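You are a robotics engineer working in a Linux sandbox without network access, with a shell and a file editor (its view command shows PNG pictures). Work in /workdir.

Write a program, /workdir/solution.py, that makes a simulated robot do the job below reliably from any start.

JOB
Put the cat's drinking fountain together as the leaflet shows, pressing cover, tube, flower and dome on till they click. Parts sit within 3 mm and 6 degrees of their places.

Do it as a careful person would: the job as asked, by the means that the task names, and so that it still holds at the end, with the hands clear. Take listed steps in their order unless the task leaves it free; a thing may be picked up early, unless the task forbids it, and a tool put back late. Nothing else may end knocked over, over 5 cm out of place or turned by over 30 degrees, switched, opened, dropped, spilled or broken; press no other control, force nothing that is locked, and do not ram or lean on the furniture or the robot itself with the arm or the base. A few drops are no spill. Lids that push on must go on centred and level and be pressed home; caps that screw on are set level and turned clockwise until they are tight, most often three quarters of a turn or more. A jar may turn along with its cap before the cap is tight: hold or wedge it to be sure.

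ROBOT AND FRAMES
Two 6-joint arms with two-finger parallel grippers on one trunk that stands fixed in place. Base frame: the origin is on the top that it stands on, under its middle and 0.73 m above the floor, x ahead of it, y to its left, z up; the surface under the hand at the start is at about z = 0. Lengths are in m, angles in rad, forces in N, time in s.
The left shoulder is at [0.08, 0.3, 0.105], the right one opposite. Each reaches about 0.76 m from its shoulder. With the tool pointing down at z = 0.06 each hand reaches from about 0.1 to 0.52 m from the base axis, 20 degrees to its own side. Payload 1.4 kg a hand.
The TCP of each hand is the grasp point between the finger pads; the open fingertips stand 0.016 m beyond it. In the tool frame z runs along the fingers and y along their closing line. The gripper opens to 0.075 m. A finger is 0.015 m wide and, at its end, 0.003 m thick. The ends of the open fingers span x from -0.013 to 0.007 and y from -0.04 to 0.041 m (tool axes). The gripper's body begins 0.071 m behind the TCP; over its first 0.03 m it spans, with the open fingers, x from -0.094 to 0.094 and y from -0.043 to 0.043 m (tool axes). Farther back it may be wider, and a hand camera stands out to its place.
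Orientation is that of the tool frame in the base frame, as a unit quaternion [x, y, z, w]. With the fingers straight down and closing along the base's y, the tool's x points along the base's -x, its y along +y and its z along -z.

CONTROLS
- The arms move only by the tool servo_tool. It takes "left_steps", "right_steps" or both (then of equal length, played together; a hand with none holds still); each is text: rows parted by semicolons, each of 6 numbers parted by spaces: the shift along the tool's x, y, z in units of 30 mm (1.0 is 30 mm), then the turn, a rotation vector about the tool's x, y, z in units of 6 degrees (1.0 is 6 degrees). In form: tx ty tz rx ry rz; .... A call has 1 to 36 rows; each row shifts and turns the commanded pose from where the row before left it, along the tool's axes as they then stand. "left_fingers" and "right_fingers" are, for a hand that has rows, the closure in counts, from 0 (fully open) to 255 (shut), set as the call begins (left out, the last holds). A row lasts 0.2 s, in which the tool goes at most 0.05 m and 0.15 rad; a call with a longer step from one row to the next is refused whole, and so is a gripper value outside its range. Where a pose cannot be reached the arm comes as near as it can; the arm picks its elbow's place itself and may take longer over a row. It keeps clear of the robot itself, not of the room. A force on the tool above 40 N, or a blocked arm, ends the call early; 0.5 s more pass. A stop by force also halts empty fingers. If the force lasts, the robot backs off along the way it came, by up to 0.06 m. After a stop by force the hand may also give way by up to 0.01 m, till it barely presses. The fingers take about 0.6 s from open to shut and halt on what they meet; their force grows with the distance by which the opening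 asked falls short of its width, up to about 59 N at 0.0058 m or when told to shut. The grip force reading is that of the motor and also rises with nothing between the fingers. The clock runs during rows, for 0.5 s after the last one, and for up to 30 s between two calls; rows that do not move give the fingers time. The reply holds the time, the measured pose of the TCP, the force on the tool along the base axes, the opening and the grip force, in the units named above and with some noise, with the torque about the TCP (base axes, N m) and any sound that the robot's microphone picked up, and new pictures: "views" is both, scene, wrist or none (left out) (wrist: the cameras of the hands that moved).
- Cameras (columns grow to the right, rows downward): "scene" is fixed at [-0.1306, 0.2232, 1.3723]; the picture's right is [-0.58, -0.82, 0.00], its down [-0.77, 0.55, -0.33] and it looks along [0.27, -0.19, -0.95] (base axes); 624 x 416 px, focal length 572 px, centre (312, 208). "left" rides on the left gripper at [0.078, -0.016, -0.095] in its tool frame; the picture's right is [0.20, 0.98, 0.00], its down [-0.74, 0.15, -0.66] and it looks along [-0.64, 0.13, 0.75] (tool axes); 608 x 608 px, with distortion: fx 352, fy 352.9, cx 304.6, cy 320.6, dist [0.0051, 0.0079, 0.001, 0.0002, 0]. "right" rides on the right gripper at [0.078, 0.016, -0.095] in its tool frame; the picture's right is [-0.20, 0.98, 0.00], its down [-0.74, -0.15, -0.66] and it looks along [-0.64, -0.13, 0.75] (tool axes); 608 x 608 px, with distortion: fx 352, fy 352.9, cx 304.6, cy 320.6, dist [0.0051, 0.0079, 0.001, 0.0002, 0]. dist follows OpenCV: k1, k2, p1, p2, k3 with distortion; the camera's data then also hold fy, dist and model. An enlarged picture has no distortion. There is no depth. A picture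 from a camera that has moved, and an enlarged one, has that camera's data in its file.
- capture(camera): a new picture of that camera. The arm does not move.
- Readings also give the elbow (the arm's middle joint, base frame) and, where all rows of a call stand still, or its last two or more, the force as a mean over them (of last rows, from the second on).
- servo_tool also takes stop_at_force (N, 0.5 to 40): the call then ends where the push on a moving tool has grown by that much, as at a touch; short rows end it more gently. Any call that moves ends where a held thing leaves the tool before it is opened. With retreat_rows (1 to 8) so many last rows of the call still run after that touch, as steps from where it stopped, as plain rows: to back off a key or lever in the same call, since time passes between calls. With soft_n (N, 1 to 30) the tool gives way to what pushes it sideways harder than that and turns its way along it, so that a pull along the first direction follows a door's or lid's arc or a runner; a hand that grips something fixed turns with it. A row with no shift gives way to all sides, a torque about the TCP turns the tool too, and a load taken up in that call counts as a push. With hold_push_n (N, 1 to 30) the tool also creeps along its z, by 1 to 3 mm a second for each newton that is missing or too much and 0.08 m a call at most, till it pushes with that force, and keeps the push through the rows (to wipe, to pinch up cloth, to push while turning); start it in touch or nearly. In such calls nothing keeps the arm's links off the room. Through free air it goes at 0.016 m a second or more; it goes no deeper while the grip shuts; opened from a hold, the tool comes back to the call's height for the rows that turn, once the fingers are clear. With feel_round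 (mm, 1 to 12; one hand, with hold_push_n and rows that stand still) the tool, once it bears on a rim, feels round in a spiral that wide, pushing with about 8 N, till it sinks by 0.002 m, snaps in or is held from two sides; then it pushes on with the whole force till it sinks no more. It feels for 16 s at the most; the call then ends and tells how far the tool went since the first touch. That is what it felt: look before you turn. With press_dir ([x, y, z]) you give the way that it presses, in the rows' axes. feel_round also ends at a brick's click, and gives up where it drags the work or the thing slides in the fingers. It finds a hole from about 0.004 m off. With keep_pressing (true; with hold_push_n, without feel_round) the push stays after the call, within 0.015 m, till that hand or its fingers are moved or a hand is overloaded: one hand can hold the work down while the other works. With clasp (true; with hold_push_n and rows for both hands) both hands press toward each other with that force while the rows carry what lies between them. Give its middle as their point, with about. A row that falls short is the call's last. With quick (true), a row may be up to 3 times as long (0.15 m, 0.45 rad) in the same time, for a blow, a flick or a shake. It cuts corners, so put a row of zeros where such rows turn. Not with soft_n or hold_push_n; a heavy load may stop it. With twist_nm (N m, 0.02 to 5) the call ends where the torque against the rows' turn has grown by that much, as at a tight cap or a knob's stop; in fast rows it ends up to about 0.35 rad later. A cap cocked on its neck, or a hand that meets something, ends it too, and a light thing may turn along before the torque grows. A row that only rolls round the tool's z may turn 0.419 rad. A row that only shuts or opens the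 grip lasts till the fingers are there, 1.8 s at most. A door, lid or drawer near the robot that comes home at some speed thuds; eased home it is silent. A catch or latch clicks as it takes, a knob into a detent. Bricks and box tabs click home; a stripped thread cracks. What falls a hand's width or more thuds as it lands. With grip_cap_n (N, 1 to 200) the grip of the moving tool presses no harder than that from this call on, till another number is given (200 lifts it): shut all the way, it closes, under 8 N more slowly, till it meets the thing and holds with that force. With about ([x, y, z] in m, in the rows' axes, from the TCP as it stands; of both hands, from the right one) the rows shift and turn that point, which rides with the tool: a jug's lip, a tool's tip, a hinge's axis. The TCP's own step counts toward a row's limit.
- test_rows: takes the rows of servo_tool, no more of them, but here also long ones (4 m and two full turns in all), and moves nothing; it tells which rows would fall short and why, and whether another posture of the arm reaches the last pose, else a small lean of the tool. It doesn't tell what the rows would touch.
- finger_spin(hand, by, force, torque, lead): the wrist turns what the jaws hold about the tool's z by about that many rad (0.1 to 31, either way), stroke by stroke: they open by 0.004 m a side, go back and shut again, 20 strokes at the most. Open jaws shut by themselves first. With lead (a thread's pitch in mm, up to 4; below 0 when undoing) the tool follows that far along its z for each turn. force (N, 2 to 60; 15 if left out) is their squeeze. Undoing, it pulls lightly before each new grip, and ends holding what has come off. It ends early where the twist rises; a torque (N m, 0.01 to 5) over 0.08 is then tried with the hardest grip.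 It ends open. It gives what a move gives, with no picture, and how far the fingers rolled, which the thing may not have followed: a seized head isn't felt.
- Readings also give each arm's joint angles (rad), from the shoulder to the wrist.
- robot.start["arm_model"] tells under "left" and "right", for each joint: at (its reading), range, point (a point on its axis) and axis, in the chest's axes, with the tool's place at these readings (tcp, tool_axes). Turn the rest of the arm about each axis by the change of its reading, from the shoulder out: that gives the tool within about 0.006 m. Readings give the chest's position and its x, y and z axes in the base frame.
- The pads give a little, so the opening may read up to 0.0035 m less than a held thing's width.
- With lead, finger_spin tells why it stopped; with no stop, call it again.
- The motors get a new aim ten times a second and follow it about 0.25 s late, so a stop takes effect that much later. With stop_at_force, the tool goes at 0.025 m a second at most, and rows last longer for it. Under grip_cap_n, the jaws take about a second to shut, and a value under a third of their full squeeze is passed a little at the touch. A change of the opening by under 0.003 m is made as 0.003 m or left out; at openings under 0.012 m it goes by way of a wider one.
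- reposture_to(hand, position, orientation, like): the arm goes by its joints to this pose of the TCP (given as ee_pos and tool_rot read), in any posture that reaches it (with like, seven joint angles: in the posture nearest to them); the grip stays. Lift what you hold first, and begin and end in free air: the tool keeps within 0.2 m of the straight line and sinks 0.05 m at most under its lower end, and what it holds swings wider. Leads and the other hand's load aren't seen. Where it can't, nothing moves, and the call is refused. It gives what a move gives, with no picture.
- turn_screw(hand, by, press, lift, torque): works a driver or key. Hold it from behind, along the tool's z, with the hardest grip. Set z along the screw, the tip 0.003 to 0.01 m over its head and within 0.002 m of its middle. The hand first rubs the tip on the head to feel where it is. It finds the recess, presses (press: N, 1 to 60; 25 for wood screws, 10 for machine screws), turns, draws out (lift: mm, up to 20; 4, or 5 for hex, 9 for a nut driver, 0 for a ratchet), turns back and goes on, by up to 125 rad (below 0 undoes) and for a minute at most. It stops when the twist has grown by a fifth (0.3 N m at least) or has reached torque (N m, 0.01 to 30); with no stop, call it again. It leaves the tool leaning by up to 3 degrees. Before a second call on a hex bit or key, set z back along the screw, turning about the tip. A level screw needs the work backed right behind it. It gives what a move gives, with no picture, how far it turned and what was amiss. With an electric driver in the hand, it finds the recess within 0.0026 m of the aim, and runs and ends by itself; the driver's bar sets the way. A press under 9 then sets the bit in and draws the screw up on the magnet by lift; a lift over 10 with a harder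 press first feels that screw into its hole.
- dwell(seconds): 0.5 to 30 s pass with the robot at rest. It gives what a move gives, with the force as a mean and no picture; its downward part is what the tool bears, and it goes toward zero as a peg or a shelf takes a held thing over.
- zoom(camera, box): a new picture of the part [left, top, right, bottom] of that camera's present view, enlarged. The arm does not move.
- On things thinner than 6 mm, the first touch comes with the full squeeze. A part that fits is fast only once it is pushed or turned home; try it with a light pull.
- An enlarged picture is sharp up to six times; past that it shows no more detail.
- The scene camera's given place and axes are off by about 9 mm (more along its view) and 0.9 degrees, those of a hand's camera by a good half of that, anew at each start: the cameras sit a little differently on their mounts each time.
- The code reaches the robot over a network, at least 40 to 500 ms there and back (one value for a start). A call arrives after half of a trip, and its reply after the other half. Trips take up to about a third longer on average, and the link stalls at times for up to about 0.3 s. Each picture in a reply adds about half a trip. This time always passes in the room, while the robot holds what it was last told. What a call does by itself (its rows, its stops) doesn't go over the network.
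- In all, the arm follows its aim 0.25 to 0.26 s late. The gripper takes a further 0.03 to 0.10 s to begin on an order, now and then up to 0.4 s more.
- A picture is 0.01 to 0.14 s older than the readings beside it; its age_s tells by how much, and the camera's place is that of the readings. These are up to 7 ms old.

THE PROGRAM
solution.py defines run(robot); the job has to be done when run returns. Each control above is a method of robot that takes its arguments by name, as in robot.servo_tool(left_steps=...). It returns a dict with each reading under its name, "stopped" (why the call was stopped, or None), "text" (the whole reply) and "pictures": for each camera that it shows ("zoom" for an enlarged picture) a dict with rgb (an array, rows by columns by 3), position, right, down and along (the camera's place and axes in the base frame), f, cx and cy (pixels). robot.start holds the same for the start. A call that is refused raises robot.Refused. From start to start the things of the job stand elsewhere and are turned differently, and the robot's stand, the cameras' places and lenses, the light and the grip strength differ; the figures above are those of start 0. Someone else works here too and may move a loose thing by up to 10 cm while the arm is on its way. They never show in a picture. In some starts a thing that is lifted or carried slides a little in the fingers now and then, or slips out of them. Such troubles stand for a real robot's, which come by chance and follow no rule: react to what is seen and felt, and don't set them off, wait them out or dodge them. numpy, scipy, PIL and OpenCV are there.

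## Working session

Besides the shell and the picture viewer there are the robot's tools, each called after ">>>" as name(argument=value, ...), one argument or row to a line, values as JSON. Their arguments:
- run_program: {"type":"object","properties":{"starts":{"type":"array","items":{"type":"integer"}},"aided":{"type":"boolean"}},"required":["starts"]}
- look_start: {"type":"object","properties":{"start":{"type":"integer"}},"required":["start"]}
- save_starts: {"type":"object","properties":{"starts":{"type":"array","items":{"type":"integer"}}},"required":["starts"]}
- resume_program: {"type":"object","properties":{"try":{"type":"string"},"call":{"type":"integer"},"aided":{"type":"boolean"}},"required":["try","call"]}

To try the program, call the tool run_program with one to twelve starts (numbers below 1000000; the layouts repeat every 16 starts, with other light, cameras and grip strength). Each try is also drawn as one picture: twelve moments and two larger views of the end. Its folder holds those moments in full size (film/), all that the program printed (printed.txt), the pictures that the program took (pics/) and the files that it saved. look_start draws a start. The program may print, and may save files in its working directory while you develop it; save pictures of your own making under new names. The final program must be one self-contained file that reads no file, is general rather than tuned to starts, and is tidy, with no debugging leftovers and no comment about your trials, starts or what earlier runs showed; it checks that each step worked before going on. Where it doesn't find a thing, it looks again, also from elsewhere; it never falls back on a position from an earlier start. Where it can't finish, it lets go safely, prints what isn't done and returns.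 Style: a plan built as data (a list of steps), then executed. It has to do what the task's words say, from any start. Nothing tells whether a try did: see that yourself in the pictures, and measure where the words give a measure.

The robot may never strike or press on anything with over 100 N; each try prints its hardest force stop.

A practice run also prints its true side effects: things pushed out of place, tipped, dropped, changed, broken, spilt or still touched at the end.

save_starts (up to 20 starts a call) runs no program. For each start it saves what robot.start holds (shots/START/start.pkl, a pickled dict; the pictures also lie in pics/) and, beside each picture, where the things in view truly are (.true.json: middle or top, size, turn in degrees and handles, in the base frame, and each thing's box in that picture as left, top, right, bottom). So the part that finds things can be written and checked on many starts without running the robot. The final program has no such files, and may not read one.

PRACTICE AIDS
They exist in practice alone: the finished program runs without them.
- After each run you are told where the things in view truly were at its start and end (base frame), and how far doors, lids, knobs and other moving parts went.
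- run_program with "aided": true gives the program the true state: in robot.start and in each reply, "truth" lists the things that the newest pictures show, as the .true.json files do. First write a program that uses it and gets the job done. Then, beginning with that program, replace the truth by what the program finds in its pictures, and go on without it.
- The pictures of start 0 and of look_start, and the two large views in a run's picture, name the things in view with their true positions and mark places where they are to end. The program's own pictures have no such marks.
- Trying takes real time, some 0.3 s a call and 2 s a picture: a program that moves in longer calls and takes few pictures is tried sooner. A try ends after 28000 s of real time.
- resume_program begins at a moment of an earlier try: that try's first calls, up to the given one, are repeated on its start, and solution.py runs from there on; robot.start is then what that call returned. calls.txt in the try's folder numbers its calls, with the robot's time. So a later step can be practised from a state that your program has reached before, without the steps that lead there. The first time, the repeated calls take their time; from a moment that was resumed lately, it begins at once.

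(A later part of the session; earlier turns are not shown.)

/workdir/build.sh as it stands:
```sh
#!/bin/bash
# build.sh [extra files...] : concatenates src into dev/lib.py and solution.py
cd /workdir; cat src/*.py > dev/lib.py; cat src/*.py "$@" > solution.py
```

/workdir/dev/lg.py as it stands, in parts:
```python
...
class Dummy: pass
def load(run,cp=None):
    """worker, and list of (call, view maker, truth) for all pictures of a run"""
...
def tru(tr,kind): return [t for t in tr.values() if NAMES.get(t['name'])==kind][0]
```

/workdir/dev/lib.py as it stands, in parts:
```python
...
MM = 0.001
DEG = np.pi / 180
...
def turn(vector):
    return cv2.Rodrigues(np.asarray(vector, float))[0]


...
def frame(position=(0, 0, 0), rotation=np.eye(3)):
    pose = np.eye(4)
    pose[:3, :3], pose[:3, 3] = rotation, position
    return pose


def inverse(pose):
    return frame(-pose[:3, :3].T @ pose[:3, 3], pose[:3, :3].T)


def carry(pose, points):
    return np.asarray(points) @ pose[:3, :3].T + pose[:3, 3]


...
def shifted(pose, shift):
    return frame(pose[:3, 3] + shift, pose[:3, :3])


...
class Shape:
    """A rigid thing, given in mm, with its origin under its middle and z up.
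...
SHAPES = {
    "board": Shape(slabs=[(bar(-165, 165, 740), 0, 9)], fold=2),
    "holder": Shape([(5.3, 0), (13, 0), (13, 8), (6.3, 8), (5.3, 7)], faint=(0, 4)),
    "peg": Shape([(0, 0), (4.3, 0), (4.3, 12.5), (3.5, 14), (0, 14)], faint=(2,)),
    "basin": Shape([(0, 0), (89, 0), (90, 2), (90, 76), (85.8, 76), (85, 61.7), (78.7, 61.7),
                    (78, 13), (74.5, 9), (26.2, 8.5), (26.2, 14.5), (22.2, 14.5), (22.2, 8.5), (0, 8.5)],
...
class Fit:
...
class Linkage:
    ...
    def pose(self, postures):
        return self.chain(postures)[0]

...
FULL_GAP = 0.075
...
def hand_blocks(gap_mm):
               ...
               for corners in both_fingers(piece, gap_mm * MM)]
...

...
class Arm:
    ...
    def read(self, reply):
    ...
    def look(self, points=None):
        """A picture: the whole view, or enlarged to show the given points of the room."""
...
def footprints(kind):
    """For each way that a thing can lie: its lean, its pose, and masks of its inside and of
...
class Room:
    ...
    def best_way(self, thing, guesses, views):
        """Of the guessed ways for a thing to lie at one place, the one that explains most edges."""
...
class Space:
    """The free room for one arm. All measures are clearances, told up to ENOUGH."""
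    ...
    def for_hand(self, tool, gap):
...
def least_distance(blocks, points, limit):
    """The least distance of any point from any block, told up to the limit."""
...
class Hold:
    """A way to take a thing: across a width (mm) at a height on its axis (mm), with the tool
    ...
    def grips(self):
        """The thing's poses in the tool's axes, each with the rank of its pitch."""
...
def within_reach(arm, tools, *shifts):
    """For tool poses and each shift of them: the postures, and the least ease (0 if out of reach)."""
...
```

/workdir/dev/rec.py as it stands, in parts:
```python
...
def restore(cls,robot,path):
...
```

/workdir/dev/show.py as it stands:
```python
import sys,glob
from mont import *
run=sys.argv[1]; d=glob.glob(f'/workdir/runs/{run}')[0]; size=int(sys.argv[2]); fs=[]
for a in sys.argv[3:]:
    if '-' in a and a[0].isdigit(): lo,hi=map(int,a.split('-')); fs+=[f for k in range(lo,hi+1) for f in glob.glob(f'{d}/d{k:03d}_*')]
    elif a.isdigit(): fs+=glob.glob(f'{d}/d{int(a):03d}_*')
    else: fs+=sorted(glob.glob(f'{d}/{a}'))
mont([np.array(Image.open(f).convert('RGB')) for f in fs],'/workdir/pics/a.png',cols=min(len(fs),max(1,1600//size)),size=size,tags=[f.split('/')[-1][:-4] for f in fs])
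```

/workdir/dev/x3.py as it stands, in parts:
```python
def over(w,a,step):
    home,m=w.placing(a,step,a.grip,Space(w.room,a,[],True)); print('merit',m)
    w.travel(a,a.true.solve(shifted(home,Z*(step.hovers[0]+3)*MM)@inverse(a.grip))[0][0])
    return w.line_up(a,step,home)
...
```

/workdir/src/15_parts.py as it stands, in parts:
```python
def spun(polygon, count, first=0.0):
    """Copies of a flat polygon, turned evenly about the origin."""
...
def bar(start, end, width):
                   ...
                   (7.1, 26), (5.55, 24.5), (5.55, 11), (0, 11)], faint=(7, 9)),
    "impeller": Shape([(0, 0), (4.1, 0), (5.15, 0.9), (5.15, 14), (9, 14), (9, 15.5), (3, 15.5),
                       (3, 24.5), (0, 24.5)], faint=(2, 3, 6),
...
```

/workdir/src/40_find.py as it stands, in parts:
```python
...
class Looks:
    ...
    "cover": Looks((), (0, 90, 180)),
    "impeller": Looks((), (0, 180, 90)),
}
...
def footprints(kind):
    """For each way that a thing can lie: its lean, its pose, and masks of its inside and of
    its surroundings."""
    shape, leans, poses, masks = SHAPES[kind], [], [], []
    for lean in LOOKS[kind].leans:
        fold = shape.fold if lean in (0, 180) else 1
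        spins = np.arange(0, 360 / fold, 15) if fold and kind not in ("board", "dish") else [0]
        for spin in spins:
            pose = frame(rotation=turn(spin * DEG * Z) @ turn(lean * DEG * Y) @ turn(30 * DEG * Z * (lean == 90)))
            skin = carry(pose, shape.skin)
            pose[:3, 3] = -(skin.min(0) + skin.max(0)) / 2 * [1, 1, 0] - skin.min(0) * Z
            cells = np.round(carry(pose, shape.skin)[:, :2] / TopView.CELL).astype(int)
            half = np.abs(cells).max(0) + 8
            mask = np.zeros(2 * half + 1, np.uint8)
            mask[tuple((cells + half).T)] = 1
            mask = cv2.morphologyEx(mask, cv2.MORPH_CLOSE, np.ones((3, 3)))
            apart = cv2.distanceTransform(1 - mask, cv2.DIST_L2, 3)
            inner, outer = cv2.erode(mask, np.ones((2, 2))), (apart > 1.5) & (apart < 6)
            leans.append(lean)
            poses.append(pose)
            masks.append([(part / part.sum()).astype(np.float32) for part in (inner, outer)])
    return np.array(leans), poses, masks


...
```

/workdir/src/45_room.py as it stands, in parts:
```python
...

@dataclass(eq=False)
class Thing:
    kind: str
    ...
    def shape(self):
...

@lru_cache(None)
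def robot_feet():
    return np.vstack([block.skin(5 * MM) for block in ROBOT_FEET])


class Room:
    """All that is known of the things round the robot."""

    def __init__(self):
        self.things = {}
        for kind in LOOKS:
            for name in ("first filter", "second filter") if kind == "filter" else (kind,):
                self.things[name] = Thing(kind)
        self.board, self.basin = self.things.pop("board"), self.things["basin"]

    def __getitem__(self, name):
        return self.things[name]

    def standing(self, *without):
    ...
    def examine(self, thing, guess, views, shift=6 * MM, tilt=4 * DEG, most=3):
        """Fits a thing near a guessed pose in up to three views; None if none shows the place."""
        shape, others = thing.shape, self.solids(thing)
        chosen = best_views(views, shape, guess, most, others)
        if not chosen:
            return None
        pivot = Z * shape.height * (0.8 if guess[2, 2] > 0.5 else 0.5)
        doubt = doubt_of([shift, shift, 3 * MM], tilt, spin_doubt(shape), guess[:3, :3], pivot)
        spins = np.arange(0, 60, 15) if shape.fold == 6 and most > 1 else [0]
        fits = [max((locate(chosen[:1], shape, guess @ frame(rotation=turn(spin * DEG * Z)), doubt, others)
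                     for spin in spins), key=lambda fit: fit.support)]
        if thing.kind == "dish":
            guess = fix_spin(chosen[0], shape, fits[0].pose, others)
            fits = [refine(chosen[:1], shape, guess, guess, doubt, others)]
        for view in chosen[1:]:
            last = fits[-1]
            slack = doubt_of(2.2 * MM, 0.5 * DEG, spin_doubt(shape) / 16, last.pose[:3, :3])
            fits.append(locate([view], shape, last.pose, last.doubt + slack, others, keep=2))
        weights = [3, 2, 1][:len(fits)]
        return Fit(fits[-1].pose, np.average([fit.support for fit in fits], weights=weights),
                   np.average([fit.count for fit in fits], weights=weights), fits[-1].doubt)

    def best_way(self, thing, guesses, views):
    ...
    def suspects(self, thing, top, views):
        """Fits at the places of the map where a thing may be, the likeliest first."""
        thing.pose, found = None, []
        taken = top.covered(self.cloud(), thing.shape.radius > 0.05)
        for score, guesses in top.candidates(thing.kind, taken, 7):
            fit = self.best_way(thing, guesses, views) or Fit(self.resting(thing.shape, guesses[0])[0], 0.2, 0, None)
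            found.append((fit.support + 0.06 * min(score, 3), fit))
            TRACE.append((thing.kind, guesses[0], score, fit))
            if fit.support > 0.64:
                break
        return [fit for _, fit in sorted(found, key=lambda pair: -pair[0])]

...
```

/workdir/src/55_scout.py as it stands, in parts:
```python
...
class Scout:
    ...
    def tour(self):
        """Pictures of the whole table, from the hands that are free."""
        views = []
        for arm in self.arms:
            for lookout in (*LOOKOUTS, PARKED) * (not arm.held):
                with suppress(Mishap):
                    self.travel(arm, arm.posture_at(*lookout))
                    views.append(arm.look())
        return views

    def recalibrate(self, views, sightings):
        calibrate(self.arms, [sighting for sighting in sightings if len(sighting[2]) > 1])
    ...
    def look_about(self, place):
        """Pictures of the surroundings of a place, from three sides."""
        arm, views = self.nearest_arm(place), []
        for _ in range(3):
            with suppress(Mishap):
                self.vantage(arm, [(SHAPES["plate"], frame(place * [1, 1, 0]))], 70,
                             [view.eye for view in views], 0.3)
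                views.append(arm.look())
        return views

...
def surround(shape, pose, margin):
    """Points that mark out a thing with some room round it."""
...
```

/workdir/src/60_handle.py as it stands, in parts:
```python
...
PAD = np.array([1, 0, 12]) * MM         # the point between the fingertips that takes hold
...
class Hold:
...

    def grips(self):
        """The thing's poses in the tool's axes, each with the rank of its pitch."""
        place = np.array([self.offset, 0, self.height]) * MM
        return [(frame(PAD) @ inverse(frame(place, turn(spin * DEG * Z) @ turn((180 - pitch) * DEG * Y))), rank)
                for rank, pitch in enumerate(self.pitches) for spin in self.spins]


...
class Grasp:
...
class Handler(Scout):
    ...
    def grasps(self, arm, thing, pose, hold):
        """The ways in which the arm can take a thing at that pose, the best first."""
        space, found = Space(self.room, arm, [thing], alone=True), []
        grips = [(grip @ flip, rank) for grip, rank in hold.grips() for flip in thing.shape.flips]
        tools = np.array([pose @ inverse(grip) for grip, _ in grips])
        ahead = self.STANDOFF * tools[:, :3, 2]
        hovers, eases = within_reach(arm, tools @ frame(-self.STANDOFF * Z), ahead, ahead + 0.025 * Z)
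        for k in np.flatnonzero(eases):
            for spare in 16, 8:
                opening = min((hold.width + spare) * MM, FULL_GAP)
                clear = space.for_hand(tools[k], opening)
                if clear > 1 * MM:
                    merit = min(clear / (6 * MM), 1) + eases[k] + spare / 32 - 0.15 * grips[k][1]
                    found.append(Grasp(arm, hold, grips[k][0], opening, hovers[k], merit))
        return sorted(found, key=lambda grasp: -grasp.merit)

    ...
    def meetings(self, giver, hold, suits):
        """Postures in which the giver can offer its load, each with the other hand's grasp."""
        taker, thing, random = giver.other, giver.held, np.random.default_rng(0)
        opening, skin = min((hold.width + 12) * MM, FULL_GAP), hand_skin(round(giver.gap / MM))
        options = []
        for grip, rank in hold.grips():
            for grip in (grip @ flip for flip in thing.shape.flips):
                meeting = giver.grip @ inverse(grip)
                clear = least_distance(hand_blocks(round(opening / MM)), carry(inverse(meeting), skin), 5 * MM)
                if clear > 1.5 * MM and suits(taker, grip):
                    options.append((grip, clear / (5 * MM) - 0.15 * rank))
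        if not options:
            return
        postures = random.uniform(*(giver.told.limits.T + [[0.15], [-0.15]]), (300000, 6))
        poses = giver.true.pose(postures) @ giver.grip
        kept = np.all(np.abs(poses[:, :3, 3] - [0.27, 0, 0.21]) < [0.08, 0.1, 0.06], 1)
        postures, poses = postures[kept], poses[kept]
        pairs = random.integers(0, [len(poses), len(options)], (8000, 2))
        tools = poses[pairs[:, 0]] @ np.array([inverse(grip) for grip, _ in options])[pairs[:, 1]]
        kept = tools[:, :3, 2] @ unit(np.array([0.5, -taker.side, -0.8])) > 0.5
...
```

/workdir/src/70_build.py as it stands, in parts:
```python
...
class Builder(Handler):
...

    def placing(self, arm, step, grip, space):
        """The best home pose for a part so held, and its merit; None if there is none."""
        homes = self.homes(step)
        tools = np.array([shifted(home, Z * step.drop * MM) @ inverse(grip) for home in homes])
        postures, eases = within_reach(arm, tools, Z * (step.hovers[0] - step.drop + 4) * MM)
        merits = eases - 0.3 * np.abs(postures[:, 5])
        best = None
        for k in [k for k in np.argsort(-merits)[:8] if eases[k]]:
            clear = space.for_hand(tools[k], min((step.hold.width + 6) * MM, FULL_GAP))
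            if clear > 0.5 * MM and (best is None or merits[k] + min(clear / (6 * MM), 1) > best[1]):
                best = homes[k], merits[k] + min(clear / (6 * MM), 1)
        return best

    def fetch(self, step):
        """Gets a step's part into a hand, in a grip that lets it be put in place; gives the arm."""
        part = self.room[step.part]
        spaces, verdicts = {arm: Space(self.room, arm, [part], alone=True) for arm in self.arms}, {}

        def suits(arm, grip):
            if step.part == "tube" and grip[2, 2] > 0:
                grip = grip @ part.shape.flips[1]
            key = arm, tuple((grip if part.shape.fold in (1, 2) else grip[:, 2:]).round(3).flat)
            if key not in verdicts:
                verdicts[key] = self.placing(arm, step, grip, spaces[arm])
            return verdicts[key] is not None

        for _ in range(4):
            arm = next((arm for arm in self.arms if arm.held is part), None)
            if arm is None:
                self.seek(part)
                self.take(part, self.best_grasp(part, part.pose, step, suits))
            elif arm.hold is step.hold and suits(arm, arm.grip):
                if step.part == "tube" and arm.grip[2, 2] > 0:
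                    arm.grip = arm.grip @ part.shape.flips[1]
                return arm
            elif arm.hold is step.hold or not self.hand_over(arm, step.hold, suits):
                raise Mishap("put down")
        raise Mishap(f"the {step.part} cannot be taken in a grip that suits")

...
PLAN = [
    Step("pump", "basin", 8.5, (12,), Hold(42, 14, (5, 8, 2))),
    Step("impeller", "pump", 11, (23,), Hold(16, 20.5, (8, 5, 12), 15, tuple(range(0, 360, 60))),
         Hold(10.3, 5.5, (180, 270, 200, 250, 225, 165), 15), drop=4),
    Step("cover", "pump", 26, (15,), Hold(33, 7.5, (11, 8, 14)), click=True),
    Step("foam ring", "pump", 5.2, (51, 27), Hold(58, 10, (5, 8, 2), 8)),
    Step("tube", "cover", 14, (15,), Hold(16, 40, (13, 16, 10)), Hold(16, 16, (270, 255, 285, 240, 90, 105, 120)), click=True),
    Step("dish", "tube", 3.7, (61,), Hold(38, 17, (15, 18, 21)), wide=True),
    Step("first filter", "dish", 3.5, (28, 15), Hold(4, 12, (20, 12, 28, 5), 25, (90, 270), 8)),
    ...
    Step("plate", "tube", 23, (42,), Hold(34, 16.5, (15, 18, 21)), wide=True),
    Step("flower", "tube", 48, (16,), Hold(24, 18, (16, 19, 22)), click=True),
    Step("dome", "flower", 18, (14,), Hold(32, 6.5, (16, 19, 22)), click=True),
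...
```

```bash
cd /workdir && python - <<'E'
s=open('src/15_parts.py').read()
a=s.index('    "impeller"'); b=s.index('    "cover"')
s=s[:a]+'''    "impeller": Shape([(0, 0), (4.3, 0), (5.15, 0.6), (5.15, 14.1), (9, 14.1), (9, 15.65),
                       (3, 15.65), (3, 24.25), (0, 24.25)], faint=(3, 6),
                      slabs=[(vane, 15.65, 23.6) for vane in spun(bar(3, 8.95, 1.25), 6)], fold=6),
'''+s[b:]
open('src/15_parts.py','w').write(s)
s=open('src/45_room.py').read()
s=s.replace("""            found.append((fit.support + 0.06 * min(score, 3), fit))
""","""            fit.support *= min(1, 0.4 + 4 * fit.count / len(thing.shape.fixed_edges))
            found.append((fit.support + 0.06 * min(score, 3), fit))
""")
open('src/45_room.py','w').write(s)
s=open('src/40_find.py').read()
s=s.replace('Looks((), (0, 180, 90))','Looks((), (0, 180, 80))').replace("(lean == 90)))","(0 < lean < 180)))")
open('src/40_find.py','w').write(s)
E
./build.sh dev/rec.py dev/x3.py
```

```text
(no output)
```

>>> resume_program(
  try="013_start1",
  call=150,
  aided=true,
)

```text
start 1: the program crashed; ended at 266 s after 21 calls; force stops 0; side effects: none; picture: runs/015_start1/film.png
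truly, at the start (base frame, m): cordless pump middle [0.263, 0.215, 0.024], turned 132.0 degrees; impeller middle [0.241, -0.109, 0.021], turned 37.0 degrees; foam ring middle [0.106, -0.119, 0.01], turned 18.0 degrees; filter dish middle [0.449, 0.222, 0.022], turned -22.0 degrees; carbon filter middle [0.243, 0.307, 0.019], turned 90.0 degrees; carbon filter middle [0.243, -0.337, 0.019], turned -90.0 degrees; drinking plate middle [0.4, -0.225, 0.021], turned -90.0 degrees; impeller cover middle [0.154, -0.246, 0.018], turned 13.0 degrees; riser tube middle [0.129, 0.225, 0.008], turned -100.0 degrees; flower spout middle [0.094, 0.08, 0.013], turned 105.0 degrees; flower dome middle [0.275, -0.22, 0.018], turned 74.0 degrees; fountain leaflet middle [0.632, -0.186, 0.133], turned -91.0 degrees; fountain basin middle [0.375, -0.015, 0.047], turned -90.0 degrees; drying board middle [0.33, -0.015, 0.012], turned -90.0 degrees; linen napkin middle [0.568, -0.602, 0.131], its own corners [[0.735, -0.441, 0.132], [0.431, -0.437, 0.134], [0.413, -0.744, 0.131], [0.718, -0.749, 0.131]], 100% lying open; badge stand leaflet middle [0.175, -0.309, -0.207], turned -180.0 degrees
truly, at the end (base frame, m): cordless pump middle [0.375, -0.015, 0.032], turned 82.0 degrees; impeller middle [0.267, -0.18, 0.017], turned 23.0 degrees; foam ring middle [0.106, -0.119, 0.01], turned 18.0 degrees; filter dish middle [0.449, 0.222, 0.022], turned -22.0 degrees; carbon filter middle [0.243, 0.307, 0.019], turned 90.0 degrees; carbon filter middle [0.243, -0.337, 0.019], turned -90.0 degrees; drinking plate middle [0.4, -0.225, 0.021], turned -90.0 degrees; impeller cover middle [0.154, -0.246, 0.018], turned 12.0 degrees; riser tube middle [0.129, 0.225, 0.008], turned -100.0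 degrees; flower spout middle [0.094, 0.08, 0.013], turned 105.0 degrees; flower dome middle [0.275, -0.22, 0.018], turned 74.0 degrees; fountain basin middle [0.375, -0.015, 0.047], turned -90.0 degrees; drying board middle [0.33, -0.015, 0.012], turned -90.0 degrees; fountain leaflet middle [0.632, -0.186, 0.133], turned -91.0 degrees; badge stand leaflet middle [0.175, -0.309, -0.207], turned -180.0 degrees
#156 t220 doubtful impeller sup 0.42 n349 err[-26.9  71.2   4.1] tilt 0.4/75 pic
#156 t220 inspect impeller sup 0.42 n349 err[-26.9  71.2   4.1] tilt 0.5/75 pic 1
#165 t243 suspect impeller sup 0.46 n253 err[-1.  -0.2 -0. ] tilt 163.9/75 pic
#171 t266 doubtful impeller sup 0.24 n263 err[-1.6 -6.  -1.3] tilt 153.3/75 pic
#171 t266 inspect impeller sup 0.69 n298 err[ 0.3 -1.   0.2] tilt 75.3/75 pic 2
Traceback (most recent call last):
  File "solution.py", line 1899, in run
    a=w.fetch(step); checkpoint(w,step.part+' held')
  File "solution.py", line 1734, in fetch
    self.take(part, self.best_grasp(part, part.pose, step, suits))
                    ~~~~~~~~~~~~~~~^^^^^^^^^^^^^^^^^^^^^^^^^^^^^^
  File "solution.py", line 1749, in best_grasp
    raise Mishap(f"the {step.part} cannot be reached")
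<run_path>.Mishap: the impeller cannot be reached
```

```bash
cd /workdir/dev && cat > t25.py <<'E'
from lg import *
w,L=load('015_*','013_start1/cp_pump.pkl'); V=[L[k][0]() for k in list(L)[-2:]]; th=w.room['impeller']; t=tru(L[list(L)[-1]][1],'impeller')
guesses=[shifted(p,np.array(t['centre'])*[1,1,0]) for p in footprints('impeller')[1]]; t0=time.time(); th.pose=None
f=w.room.best_way(th,guesses,V); print(f.support,time.time()-t0,f.pose); th.pose=f.pose
for a in w.arms:
  space=Space(w.room,a,[th],alone=True)
  for p in (270,250,225,200,290,90,110,70,135):
    h=Hold(10.3,5.5,(p,)); tools=np.array([th.pose@inverse(g) for g,_ in h.grips()]); ahead=.04*tools[:,:3,2]
    hov,e=within_reach(a,tools@frame(-.04*Z),ahead,ahead+.025*Z)
    print(a.name,p,[(k*15,round(float(e[k]),1),round(float(space.for_hand(tools[k],.0185))/MM,1)) for k in np.flatnonzero(e)])
E
python t25.py; python show.py '015_*' 500 1-2
```

```text
0.6891300402764646 8.9689302444458 [[-0.7 -0.6 -0.3  0.3]
 [-0.  -0.4  0.9 -0.2]
 [-0.7  0.6  0.3  0. ]
 [ 0.   0.   0.   1. ]]
left 270 []
left 250 []
left 225 []
left 200 []
left 290 []
left 90 []
left 110 []
left 70 []
left 135 []
right 270 [(np.int64(105), 0.8, -2.9), (np.int64(120), 1.0, -2.5), (np.int64(135), 1.0, -2.3), (np.int64(150), 1.0, -1.2), (np.int64(165), 0.4, -2.3)]
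right 250 [(np.int64(90), 0.3, -30.4), (np.int64(105), 1.0, -14.0), (np.int64(120), 1.0, -4.7), (np.int64(135), 1.0, -3.8), (np.int64(150), 1.0, -3.8), (np.int64(165), 0.3, -9.6)]
right 225 [(np.int64(75), 0.5, -71.6), (np.int64(90), 1.0, -66.8), (np.int64(105), 1.0, -59.2), (np.int64(120), 1.0, -49.4), (np.int64(135), 1.0, -38.0), (np.int64(150), 0.6, -44.8)]
right 200 []
right 290 [(np.int64(105), 0.4, -1.7), (np.int64(120), 1.0, -0.3), (np.int64(135), 1.0, 1.7), (np.int64(150), 1.0, 0.5), (np.int64(165), 0.3, -1.2)]
right 90 [(np.int64(270), 0.2, -4.8), (np.int64(285), 1.0, -2.9), (np.int64(300), 1.0, -1.3), (np.int64(315), 1.0, 0.8), (np.int64(330), 1.0, -0.5), (np.int64(345), 0.2, -2.3)]
right 110 [(np.int64(285), 0.8, -11.6), (np.int64(300), 1.0, -4.5), (np.int64(315), 1.0, -0.5), (np.int64(330), 0.9, -1.7)]
right 70 [(np.int64(240), 0.2, -26.9), (np.int64(255), 0.5, -5.3), (np.int64(270), 1.0, -3.5), (np.int64(285), 1.0, -1.7), (np.int64(300), 1.0, -0.3), (np.int64(315), 1.0, 1.7), (np.int64(330), 1.0, 0.5), (np.int64(345), 0.3, -3.4)]
right 135 []
```

View /workdir/pics/a.png

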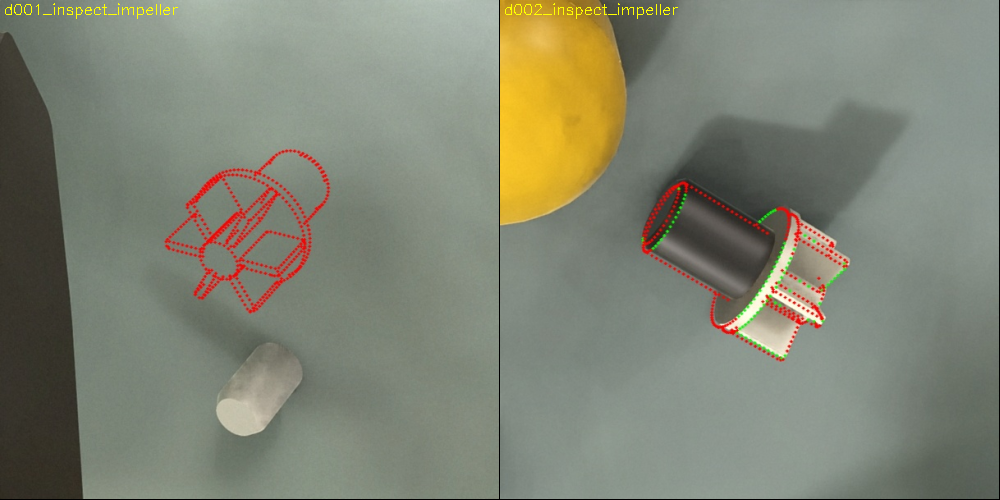

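```bash
cd /workdir && python - <<'E'
s=open('src/60_handle.py').read()
a=s.index("    def grips(self):"); b=s.index("@dataclass\nclass Grasp")
s=s[:a]+'''

@lru_cache(None)
def grips(kind, hold):
    """The poses in the tool's axes in which a thing can be so held, each with its drawback."""
    shape, found = SHAPES[kind], []
    place, blocks = np.array([hold.offset, 0, hold.height]) * MM, hand_blocks(round(hold.width + 1))
    for rank, pitch in enumerate(hold.pitches):
        for shallow in 0, 2:
            poses = [frame(PAD + shallow * MM * Z)
                     @ inverse(frame(place, turn(spin * DEG * Z) @ turn((180 - pitch) * DEG * Y)))
                     for spin in hold.spins]
            if least_distance(blocks, carry(poses[0], shape.skin), 0) > -0.5 * MM:
                found += [(pose @ flip, 0.1 * rank + 0.3 * shallow) for pose in poses for flip in shape.flips]
    return found


'''.lstrip('\n').join(['\n',''])+s[b:]
s=s.replace('''        grips = [(grip @ flip, rank) for grip, rank in hold.grips() for flip in thing.shape.flips]
        tools = np.array([pose @ inverse(grip) for grip, _ in grips])
''','''        options = grips(thing.kind, hold)
        tools = np.array([pose @ inverse(grip) for grip, _ in options])
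''')
s=s.replace('''                if clear > 1 * MM:
                    merit = min(clear / (6 * MM), 1) + eases[k] + spare / 32 - 0.15 * grips[k][1]
                    found.append(Grasp(arm, hold, grips[k][0], opening, hovers[k], merit))
''','''                if clear > 0.7 * MM:
                    merit = min(clear / (6 * MM), 1) + eases[k] + spare / 32 - options[k][1]
                    found.append(Grasp(arm, hold, options[k][0], opening, hovers[k], merit))
''')
s=s.replace('''        for grip, rank in hold.grips():
            for grip in (grip @ flip for flip in thing.shape.flips):
                meeting = giver.grip @ inverse(grip)
                clear = least_distance(hand_blocks(round(opening / MM)), carry(inverse(meeting), skin), 5 * MM)
                if clear > 1.5 * MM and suits(taker, grip):
                    options.append((grip, clear / (5 * MM) - 0.15 * rank))
''','''        for grip, drawback in grips(thing.kind, hold):
            near = carry(grip @ inverse(giver.grip), skin)
            clear = least_distance(hand_blocks(round(opening / MM)), near, 5 * MM)
            if clear > 1.5 * MM and suits(taker, grip):
                options.append((grip, clear / (5 * MM) - drawback))
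''')
open('src/60_handle.py','w').write(s)
s=open('src/70_build.py').read()
s=s.replace("Hold(10.3, 5.5, (180, 270, 200, 250, 225, 165), 15)","Hold(10.3, 5.5, (180, 200, 285, 75, 270, 90, 300, 60, 250, 110, 225, 165), 15)")
open('src/70_build.py','w').write(s)
s=open('src/45_room.py').read()
s=s.replace('''        weights = [3, 2, 1][:len(fits)]
        return Fit(fits[-1].pose, np.average([fit.support for fit in fits], weights=weights),
                   np.average([fit.count for fit in fits], weights=weights), fits[-1].doubt)
''','''        weights, supports = [3, 2, 1][:len(fits)], [fit.support for fit in fits]
        support = min(np.average(supports, weights=weights), 0.2 + min(supports[:2]))
        return Fit(fits[-1].pose, support, np.average([fit.count for fit in fits], weights=weights),
                   fits[-1].doubt)
''')
open('src/45_room.py','w').write(s)
E
sed -n 1,40p src/60_handle.py | tail -26; ./build.sh; cd dev; cat > t25.py <<'E'
from lg import *
w,L=load('015_*','013_start1/cp_pump.pkl'); V=[L[k][0]() for k in list(L)[-2:]]; th=w.room['impeller']; t=tru(L[list(L)[-1]][1],'impeller')
if not os.path.exists('/tmp/imp.pkl'):
    guesses=[shifted(p,np.array(t['centre'])*[1,1,0]) for p in footprints('impeller')[1]]; th.pose=None
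    pickle.dump(w.room.best_way(th,guesses,V).pose,open('/tmp/imp.pkl','wb'))
th.pose=pickle.load(open('/tmp/imp.pkl','rb')); step=PLAN[1]; t0=time.time()
gs=w.grasps(w.arms[1],th,th.pose,step.spare); print(len(gs),time.time()-t0)
spaces={arm: Space(w.room, arm, [th], alone=True) for arm in w.arms}; memo={}
def suits(a,g):
    k=a,tuple(g[:,2:].round(3).flat)
    if k not in memo: memo[k]=w.placing(a,step,g,spaces[a])
    return memo[k] is not None
pose=th.pose;th.pose=None
for g in gs[:6]:
    a=g.arm; a.held,a.hold,a.grip,a.gap=th,g.hold,g.grip,.0103; t0=time.time()
    m=next(w.meetings(a,step.hold,suits),None); print(round(g.merit,2),g.grip[:3,2],g.grip[:3,3]/MM,m and (m[0],m[1].posture,m[1].merit),time.time()-t0)
E
python t25.py
```

```text
    squeeze: float = 25
    spins: tuple = tuple(range(0, 360, 15))
    offset: float = 0


@lru_cache(None)
def grips(kind, hold):
    """The poses in the tool's axes in which a thing can be so held, each with its drawback."""
    shape, found = SHAPES[kind], []
    place, blocks = np.array([hold.offset, 0, hold.height]) * MM, hand_blocks(round(hold.width + 1))
    for rank, pitch in enumerate(hold.pitches):
        for shallow in 0, 2:
            poses = [frame(PAD + shallow * MM * Z)
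                     @ inverse(frame(place, turn(spin * DEG * Z) @ turn((180 - pitch) * DEG * Y)))
                     for spin in hold.spins]
            if least_distance(blocks, carry(poses[0], shape.skin), 0) > -0.5 * MM:
                found += [(pose @ flip, 0.1 * rank + 0.3 * shallow) for pose in poses for flip in shape.flips]
    return found


@dataclass
class Grasp:
    arm: Arm
    hold: Hold
    grip: np.ndarray
    opening: float
12 0.28403568267822266
1.63 [ 1.   0.  -0.3] [-4.3  0.  13.4] (array([ 0.6, -0. ,  1.5,  1. ,  1.2,  1.8]), array([ 0.8, -0.4,  1.8,  0.7,  1.8,  1.3]), np.float64(2.519615681423468)) 1.246962308883667
1.41 [ 1.   0.  -0.3] [-4.3  0.  13.4] (array([ 0.6, -0. ,  1.5,  1. ,  1.2,  1.8]), array([ 0.8, -0.4,  1.8,  0.7,  1.8,  1.3]), np.float64(2.519615681423468)) 0.869624137878418
1.36 [ 1.   0.  -0.3] [-4.3  0.  15.4] (array([ 0.6, -0. ,  1.5,  1. ,  1.2,  1.8]), array([ 0.8, -0.4,  1.8,  0.7,  1.8,  1.3]), np.float64(2.6421262992841186)) 0.9328055381774902
1.2 [ 1.   0.  -0.3] [-4.3  0.  13.4] (array([0.7, 0.2, 1.4, 1. , 1.3, 1.3]), array([ 1.3, -0.6,  2.4,  0.3,  2.3, -1.7]), np.float64(2.730688719184956)) 1.0027709007263184
1.07 [ 1.   0.  -0.3] [-4.3  0.  15.4] (array([ 0.6, -0. ,  1.5,  1. ,  1.2,  1.8]), array([ 0.8, -0.4,  1.8,  0.7,  1.8,  1.3]), np.float64(2.6421262992841186)) 0.8662686347961426
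1.04 [ 1.   0.  -0.3] [-4.3  0.  15.4] (array([0.7, 0.2, 1.4, 1. , 1.3, 1.3]), array([ 1.3, -0.6,  2.4,  0.2,  2.6,  1.4]), np.float64(2.2660590586464338)) 1.0817408561706543
```

```bash
cd /workdir && ./build.sh dev/rec.py dev/x3.py
```

```text
(no output)
```

>>> resume_program(
  try="013_start1",
  call=150,
  aided=true,
)

```text
start 1: the program crashed; ended at 387 s after 66 calls; force stops 0; side effects: wf impeller is still touched; picture: runs/016_start1/film.png
truly, at the start (base frame, m): cordless pump middle [0.263, 0.215, 0.024], turned 132.0 degrees; impeller middle [0.241, -0.109, 0.021], turned 37.0 degrees; foam ring middle [0.106, -0.119, 0.01], turned 18.0 degrees; filter dish middle [0.449, 0.222, 0.022], turned -22.0 degrees; carbon filter middle [0.243, 0.307, 0.019], turned 90.0 degrees; carbon filter middle [0.243, -0.337, 0.019], turned -90.0 degrees; drinking plate middle [0.4, -0.225, 0.021], turned -90.0 degrees; impeller cover middle [0.154, -0.246, 0.018], turned 13.0 degrees; riser tube middle [0.129, 0.225, 0.008], turned -100.0 degrees; flower spout middle [0.094, 0.08, 0.013], turned 105.0 degrees; flower dome middle [0.275, -0.22, 0.018], turned 74.0 degrees; fountain leaflet middle [0.632, -0.186, 0.133], turned -91.0 degrees; fountain basin middle [0.375, -0.015, 0.047], turned -90.0 degrees; drying board middle [0.33, -0.015, 0.012], turned -90.0 degrees; linen napkin middle [0.568, -0.602, 0.131], its own corners [[0.735, -0.441, 0.132], [0.431, -0.437, 0.134], [0.413, -0.744, 0.131], [0.718, -0.749, 0.131]], 100% lying open; badge stand leaflet middle [0.175, -0.309, -0.207], turned -180.0 degrees
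truly, at the end (base frame, m): cordless pump middle [0.375, -0.015, 0.032], turned 82.0 degrees; impeller middle [0.328, 0.006, 0.267], turned 32.0 degrees; foam ring middle [0.106, -0.119, 0.01], turned 18.0 degrees; filter dish middle [0.449, 0.222, 0.022], turned -22.0 degrees; carbon filter middle [0.243, 0.307, 0.019], turned 90.0 degrees; carbon filter middle [0.243, -0.337, 0.019], turned -90.0 degrees; drinking plate middle [0.4, -0.225, 0.021], turned -90.0 degrees; impeller cover middle [0.154, -0.246, 0.018], turned 12.0 degrees; riser tube middle [0.129, 0.225, 0.008], turned -100.0 degrees; flower spout middle [0.094, 0.08, 0.013], turned 105.0 degrees; flower dome middle [0.275, -0.22, 0.018], turned 74.0 degrees; fountain basin middle [0.375, -0.015, 0.047], turned -90.0 degrees; drying board middle [0.33, -0.015, 0.012], turned -90.0 degrees; fountain leaflet middle [0.632, -0.186, 0.133], turned -91.0 degrees; linen napkin middle [0.568, -0.602, 0.131], its own corners [[0.735, -0.441, 0.132], [0.431, -0.437, 0.134], [0.413, -0.744, 0.131], [0.718, -0.749, 0.131]], 100% lying open; badge stand leaflet middle [0.175, -0.309, -0.207], turned -180.0 degrees
#156 t219 doubtful impeller sup 0.20 n350 err[-26.9  71.3   4.2] tilt 0.3/75 pic
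#156 t219 inspect impeller sup 0.20 n350 err[-26.9  71.3   4.2] tilt 0.3/75 pic 1
#165 t242 suspect impeller sup 0.34 n146 err[230.3  69.    0. ] tilt 70.8/75 pic
#171 t269 doubtful impeller sup 0.03 n313 err[234.9  70.    0.2] tilt 71.7/75 pic
#171 t269 inspect impeller sup 0.14 n253 err[231.6  70.4  -1.9] tilt 97.3/75 pic 2
#171 t269 suspect impeller sup 0.42 n110 err[116.6 334.    2.8] tilt 4.2/75 pic
#177 t304 doubtful impeller sup 0.06 n342 err[117.1 336.7   1.7] tilt 6.3/75 pic
#177 t304 inspect impeller sup 0.15 n159 err[132.4 350.3  -1.4] tilt 79.1/75 pic 3
#177 t304 suspect impeller sup 0.37 n363 err[-2.4  2.8  1.1] tilt 13.0/75 pic
#183 t323 doubtful impeller sup 0.13 n346 err[-1.7  5.7 -5. ] tilt 18.0/75 pic
#183 t323 inspect impeller sup 0.70 n296 err[-1.8 -0.   1.7] tilt 75.0/75 pic 4
#188 t339 take impeller sup 0.72 n336 err[0.6 0.3 0.6] tilt 75.1/75 pic 5 [ 2.4  0.3 -1.   0.  -0.5 -0.2]
#192 t347 reached [-0.3  0.6  0.1  0.   0.  -0. ]
#193 t350 gap 0.0095
#195 t351 grip impeller sup 0.75 n323 err[ 1.7 -0.3  0.6] tilt 76.0/75 pic 6 [ 0.3  0.4 -0.8 -1.4 -1.1  0.6]
#195 t351 meeting [ 606.9  -21.9 1516.5   57.2   69.4  103.6] [ 832.  -447.3 1833.6   40.5  100.2   70.1] 2.9681
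#200 t362 grip impeller sup 0.75 n319 err[-1.5  1.   0.7] tilt 55.8/56 pic 7 [-0.6 -0.5 -0.4 -0.   0.4 -0.3]
#205 t370 take impeller sup 0.71 n301 err[-0.1 -1.2  0.4] tilt 56.2/56 pic 8 [ 1.4 -1.2  0.7 -0.2 -0.3  0. ]
#210 t377 reached [-0.1  0.2  1.5  0.  -0.1  0.1]
#211 t380 gap 0.0169
#214 t383 grip impeller sup 0.72 n297 err[-0.2 -1.1  0.5] tilt 56.0/56 pic 9 [-1.  -0.6 -1.9  0.1  0.7 -0.2]
Traceback (most recent call last):
  File "solution.py", line 1908, in run
    a=w.fetch(step); checkpoint(w,step.part+' held')
  File "solution.py", line 1749, in fetch
    raise Mishap("put down")
<run_path>.Mishap: put down
```

```bash
cd /workdir/dev && cat > t26.py <<'E'
from lg import *
w=restore(Builder,Dummy(),'/workdir/runs/012_start1/cp_survey.pkl'); room=w.room
for th in room.things.values():
    if th is not room.basin: th.pose=None
for step in PLAN:
    part=room[step.part]
    if len(sys.argv)<2 or step.part in sys.argv:
      for a in w.arms:
        sp=Space(room,a,[part],alone=True); out=[]
        for p in (0,3,6,9,12,15,18,21,25,30):
            h=replace(step.hold,pitches=(p,)); gs=grips(part.kind,h); best=(-99,0,0)
            gs=[g for g in gs if g[1]==0]
            for g,_ in gs[:2 if part.shape.fold==1 else 1]:
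                homes=w.homes(step) if step.part!='dish' else [frame(w.homes(step)[0][:3,3],turn(s*DEG*Z)) for s in range(0,360,10)]
                tools=np.array([shifted(hm,Z*step.drop*MM)@inverse(g) for hm in homes]); q,e=within_reach(a,tools,Z*(step.hovers[0]-step.drop+4)*MM)
                for k in np.flatnonzero(e):
                    c=sp.for_hand(tools[k],min((h.width+6)*MM,FULL_GAP))/MM
                    if min(c/6,1)+e[k]>best[0]: best=(min(c/6,1)+e[k],c,e[k],q[k,5])
            out.append('%d:-'%p if best[0]==-99 else '%d:c%.0f e%.1f r%.1f'%(p,*best[1:]))
        print(step.part,a.name[0],' | '.join(out))
    part.pose=w.homes(step)[1 if step.part=='dish' else 0]; part.fitted=True
E
python t26.py
```

```text
pump l 0:c2 e1.0 r-1.7 | 3:c2 e1.0 r1.8 | 6:c2 e1.0 r-0.9 | 9:c2 e1.0 r-0.9 | 12:c2 e1.0 r-0.9 | 15:c2 e1.0 r-0.6 | 18:c2 e1.0 r-0.2 | 21:c1 e1.0 r0.3 | 25:c-4 e1.0 r0.3 | 30:c-8 e1.0 r0.3
pump r 0:c2 e1.0 r0.9 | 3:c2 e1.0 r-0.2 | 6:c2 e1.0 r-0.2 | 9:c2 e1.0 r-0.6 | 12:c2 e1.0 r-0.6 | 15:c2 e1.0 r-0.9 | 18:c2 e1.0 r-1.3 | 21:c1 e1.0 r1.3 | 25:c-4 e1.0 r1.4 | 30:c-8 e1.0 r1.4
impeller l 0:c1 e0.7 r1.8 | 3:c1 e0.6 r-1.9 | 6:c1 e0.6 r0.1 | 9:c1 e1.0 r0.3 | 12:c1 e1.0 r0.8 | 15:c1 e1.0 r-0.4 | 18:c1 e1.0 r1.2 | 21:c1 e1.0 r1.0 | 25:c1 e1.0 r-1.3 | 30:c1 e1.0 r0.7
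impeller r 0:c1 e1.0 r1.7 | 3:c1 e0.9 r1.8 | 6:c2 e1.0 r0.4 | 9:c1 e1.0 r0.4 | 12:c1 e1.0 r0.8 | 15:c1 e1.0 r0.6 | 18:c1 e1.0 r0.4 | 21:c1 e1.0 r0.6 | 25:c1 e1.0 r-0.8 | 30:c1 e1.0 r-0.6
cover l 0:c2 e0.8 r1.8 | 3:c2 e0.7 r-1.7 | 6:c2 e0.7 r0.6 | 9:c2 e1.0 r0.6 | 12:c2 e1.0 r0.6 | 15:c2 e1.0 r-0.4 | 18:c2 e1.0 r-0.4 | 21:c2 e1.0 r-1.1 | 25:c2 e1.0 r-0.6 | 30:c1 e1.0 r-1.2
cover r 0:c2 e1.0 r1.6 | 3:c2 e1.0 r1.6 | 6:c2 e1.0 r0.9 | 9:c2 e1.0 r0.9 | 12:c2 e1.0 r0.9 | 15:c2 e1.0 r0.6 | 18:c2 e1.0 r-0.6 | 21:c2 e1.0 r-0.6 | 25:c2 e1.0 r-1.4 | 30:c1 e1.0 r-1.4
foam ring l 0:c6 e0.6 r-1.9 | 3:c6 e0.4 r-1.9 | 6:c6 e0.4 r0.8 | 9:c6 e0.8 r0.1 | 12:c6 e1.0 r-0.2 | 15:c6 e1.0 r-0.6 | 18:c5 e1.0 r0.5 | 21:c2 e1.0 r0.3 | 25:c-2 e1.0 r0.3 | 30:c-7 e1.0 r0.3
foam ring r 0:c6 e0.8 r-1.7 | 3:c6 e0.7 r1.8 | 6:c6 e0.9 r0.1 | 9:c6 e1.0 r0.1 | 12:c6 e1.0 r-0.2 | 15:c6 e1.0 r1.1 | 18:c5 e1.0 r1.1 | 21:c2 e1.0 r1.3 | 25:c-2 e1.0 r1.4 | 30:c-7 e1.0 r1.4
tube l 0:- | 3:- | 6:- | 9:c25 e0.2 r-0.1 | 12:c14 e0.7 r-0.1 | 15:c13 e1.0 r-0.4 | 18:c13 e1.0 r-0.7 | 21:c13 e1.0 r0.8 | 25:c12 e1.0 r0.8 | 30:c12 e1.0 r0.8
tube r 0:c25 e0.4 r-1.9 | 3:c25 e0.3 r-1.9 | 6:c25 e0.3 r0.1 | 9:c25 e0.7 r0.1 | 12:c14 e1.0 r0.4 | 15:c13 e1.0 r0.8 | 18:c13 e1.0 r0.8 | 21:c13 e1.0 r0.8 | 25:c12 e1.0 r0.8 | 30:c12 e1.0 r0.8
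dish l 0:- | 3:- | 6:- | 9:- | 12:- | 15:c8 e0.6 r-0.1 | 18:c8 e1.0 r-0.1 | 21:c8 e1.0 r-0.6 | 25:c8 e1.0 r0.8 | 30:c8 e1.0 r0.8
dish r 0:- | 3:- | 6:- | 9:c9 e0.1 r0.1 | 12:c8 e0.6 r0.1 | 15:c8 e1.0 r0.1 | 18:c8 e1.0 r0.6 | 21:c8 e1.0 r0.8 | 25:c8 e1.0 r0.8 | 30:c8 e1.0 r0.8
first filter l 0:- | 3:c5 e0.2 r0.7 | 6:c5 e0.5 r0.7 | 9:c4 e0.8 r0.7 | 12:c4 e1.0 r0.7 | 15:c3 e1.0 r0.7 | 18:c3 e1.0 r0.7 | 21:c3 e1.0 r0.7 | 25:c4 e1.0 r0.9 | 30:c4 e1.0 r0.9
first filter r 0:c4 e0.3 r0.6 | 3:c4 e0.6 r0.6 | 6:c4 e0.8 r0.7 | 9:c4 e1.0 r0.7 | 12:c4 e1.0 r0.7 | 15:c4 e1.0 r0.7 | 18:c4 e1.0 r0.7 | 21:c4 e1.0 r0.7 | 25:c4 e1.0 r0.7 | 30:c4 e1.0 r0.7
second filter l 0:- | 3:- | 6:- | 9:- | 12:- | 15:- | 18:c4 e0.4 r0.9 | 21:c4 e0.8 r0.9 | 25:c4 e1.0 r0.9 | 30:c4 e1.0 r0.9
second filter r 0:c4 e0.3 r0.6 | 3:c4 e0.6 r0.6 | 6:c4 e0.8 r0.7 | 9:c4 e1.0 r0.7 | 12:c4 e1.0 r0.7 | 15:c4 e1.0 r0.7 | 18:c4 e1.0 r0.7 | 21:c4 e1.0 r0.7 | 25:c4 e1.0 r0.7 | 30:c4 e1.0 r0.7
plate l 0:- | 3:- | 6:- | 9:- | 12:- | 15:c4 e0.5 r0.3 | 18:c3 e1.0 r0.1 | 21:c3 e1.0 r0.3 | 25:c4 e1.0 r-0.4 | 30:c3 e1.0 r1.0
plate r 0:- | 3:- | 6:- | 9:c3 e0.1 r-0.1 | 12:c4 e0.5 r0.3 | 15:c4 e1.0 r0.1 | 18:c4 e1.0 r-0.1 | 21:c4 e1.0 r-0.3 | 25:c4 e1.0 r0.8 | 30:c3 e1.0 r-0.8
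flower l 0:- | 3:- | 6:- | 9:- | 12:- | 15:c7 e0.6 r-0.1 | 18:c7 e1.0 r-0.1 | 21:c7 e1.0 r-0.6 | 25:c7 e1.0 r0.8 | 30:c6 e1.0 r0.8
flower r 0:- | 3:- | 6:- | 9:- | 12:c7 e0.6 r0.1 | 15:c7 e1.0 r0.1 | 18:c7 e1.0 r0.6 | 21:c7 e1.0 r0.8 | 25:c7 e1.0 r0.8 | 30:c6 e1.0 r0.8
dome l 0:- | 3:- | 6:- | 9:- | 12:- | 15:c5 e0.4 r0.1 | 18:c4 e0.9 r0.1 | 21:c5 e1.0 r-0.4 | 25:c5 e1.0 r0.3 | 30:c4 e1.0 r0.3
dome r 0:- | 3:- | 6:- | 9:- | 12:c5 e0.5 r0.1 | 15:c5 e0.9 r-0.1 | 18:c5 e1.0 r-0.3 | 21:c5 e1.0 r0.8 | 25:c4 e1.0 r0.8 | 30:c5 e1.0 r-0.1
```

```bash
cd /workdir && python - <<'E'
s=open('src/70_build.py').read()
s=s.replace('''    def placing(self, arm, step, grip, space):
        """The best home pose for a part so held, and its merit; None if there is none."""
''','''    def placing(self, arm, step, grip, space):
        """The best home pose for a part so held (None if out of reach), and the hand's room there."""
''')
s=s.replace('''        best = None
        for k in [k for k in np.argsort(-merits)[:8] if eases[k]]:
            clear = space.for_hand(tools[k], min((step.hold.width + 6) * MM, FULL_GAP))
            if clear > 0.5 * MM and (best is None or merits[k] + min(clear / (6 * MM), 1) > best[1]):
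                best = homes[k], merits[k] + min(clear / (6 * MM), 1)
        return best
''','''        options = [(-np.inf, None, -np.inf, 0)]
        for k in [k for k in np.argsort(-merits)[:8] if eases[k]]:
            clear = space.for_hand(tools[k], min((step.hold.width + 6) * MM, FULL_GAP))
            options.append((merits[k] + min(clear / (3 * MM), 1), homes[k], clear, eases[k]))
        return max(options, key=lambda option: option[0])[1:]
''')
s=s.replace('''        def suits(arm, grip):
''','''        def suits(arm, grip, planned=True):
''')
s=s.replace('''            return verdicts[key] is not None
''','''            _, clear, ease = verdicts[key]
            return clear > 0.5 * MM and ease > 0.35 if planned else clear > -2 * MM
''')
s=s.replace("suits(arm, arm.grip):","suits(arm, arm.grip, planned=False):")
s=s.replace("drop=4)","drop=6)").replace("Hold(16, 20.5, (8, 5, 12)","Hold(17, 20.5, (12, 9, 16, 5)")
s=s.replace("Hold(42, 14, (5, 8, 2))","Hold(42, 15, (9, 12, 5, 15, 2))").replace("Hold(33, 7.5, (11, 8, 14))","Hold(33, 8, (11, 14, 8, 17))").replace("Hold(58, 10, (5, 8, 2), 8)","Hold(58, 10, (11, 8, 14), 8)")
s=s.replace("(13, 16, 10))","(14, 17, 11, 20))").replace("(15, 18, 21)), wide","(18, 21, 15, 25)), wide").replace("(16, 19, 22))","(18, 21, 15, 25))")
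open('src/70_build.py','w').write(s)
s=open('src/55_scout.py').read()
s=s.replace('''                views.append(arm.look())
        return views

    def seek''','''                views += [arm.look(), arm.look(surround(SHAPES["plate"], frame(place * [1, 1, 0]), 0.035))]
        return views

    def seek''')
s=s.replace("[view.eye for view in views], 0.3)","[view.eye for view in views[::2]], 0.3)")
open('src/55_scout.py','w').write(s)
s=open('src/45_room.py').read()
s=s.replace('''            found.append((fit.support + 0.06 * min(score, 3), fit))
''','''            near = thing.last_seen is not None and np.linalg.norm((fit.pose[:3, 3] - thing.last_seen)[:2]) < 0.125
            found.append((fit.support + 0.06 * min(score, 3) + 0.12 * near, fit))
''')
open('src/45_room.py','w').write(s)
s=open('dev/x3.py').read()
s=s.replace("home,m=w.placing(a,step,a.grip,Space(w.room,a,[],True)); print('merit',m)","home,*m=w.placing(a,step,a.grip,Space(w.room,a,[],True)); print('merit',m)")
open('dev/x3.py','w').write(s)
E
./build.sh dev/rec.py dev/x3.py
```

```text
(no output)
```

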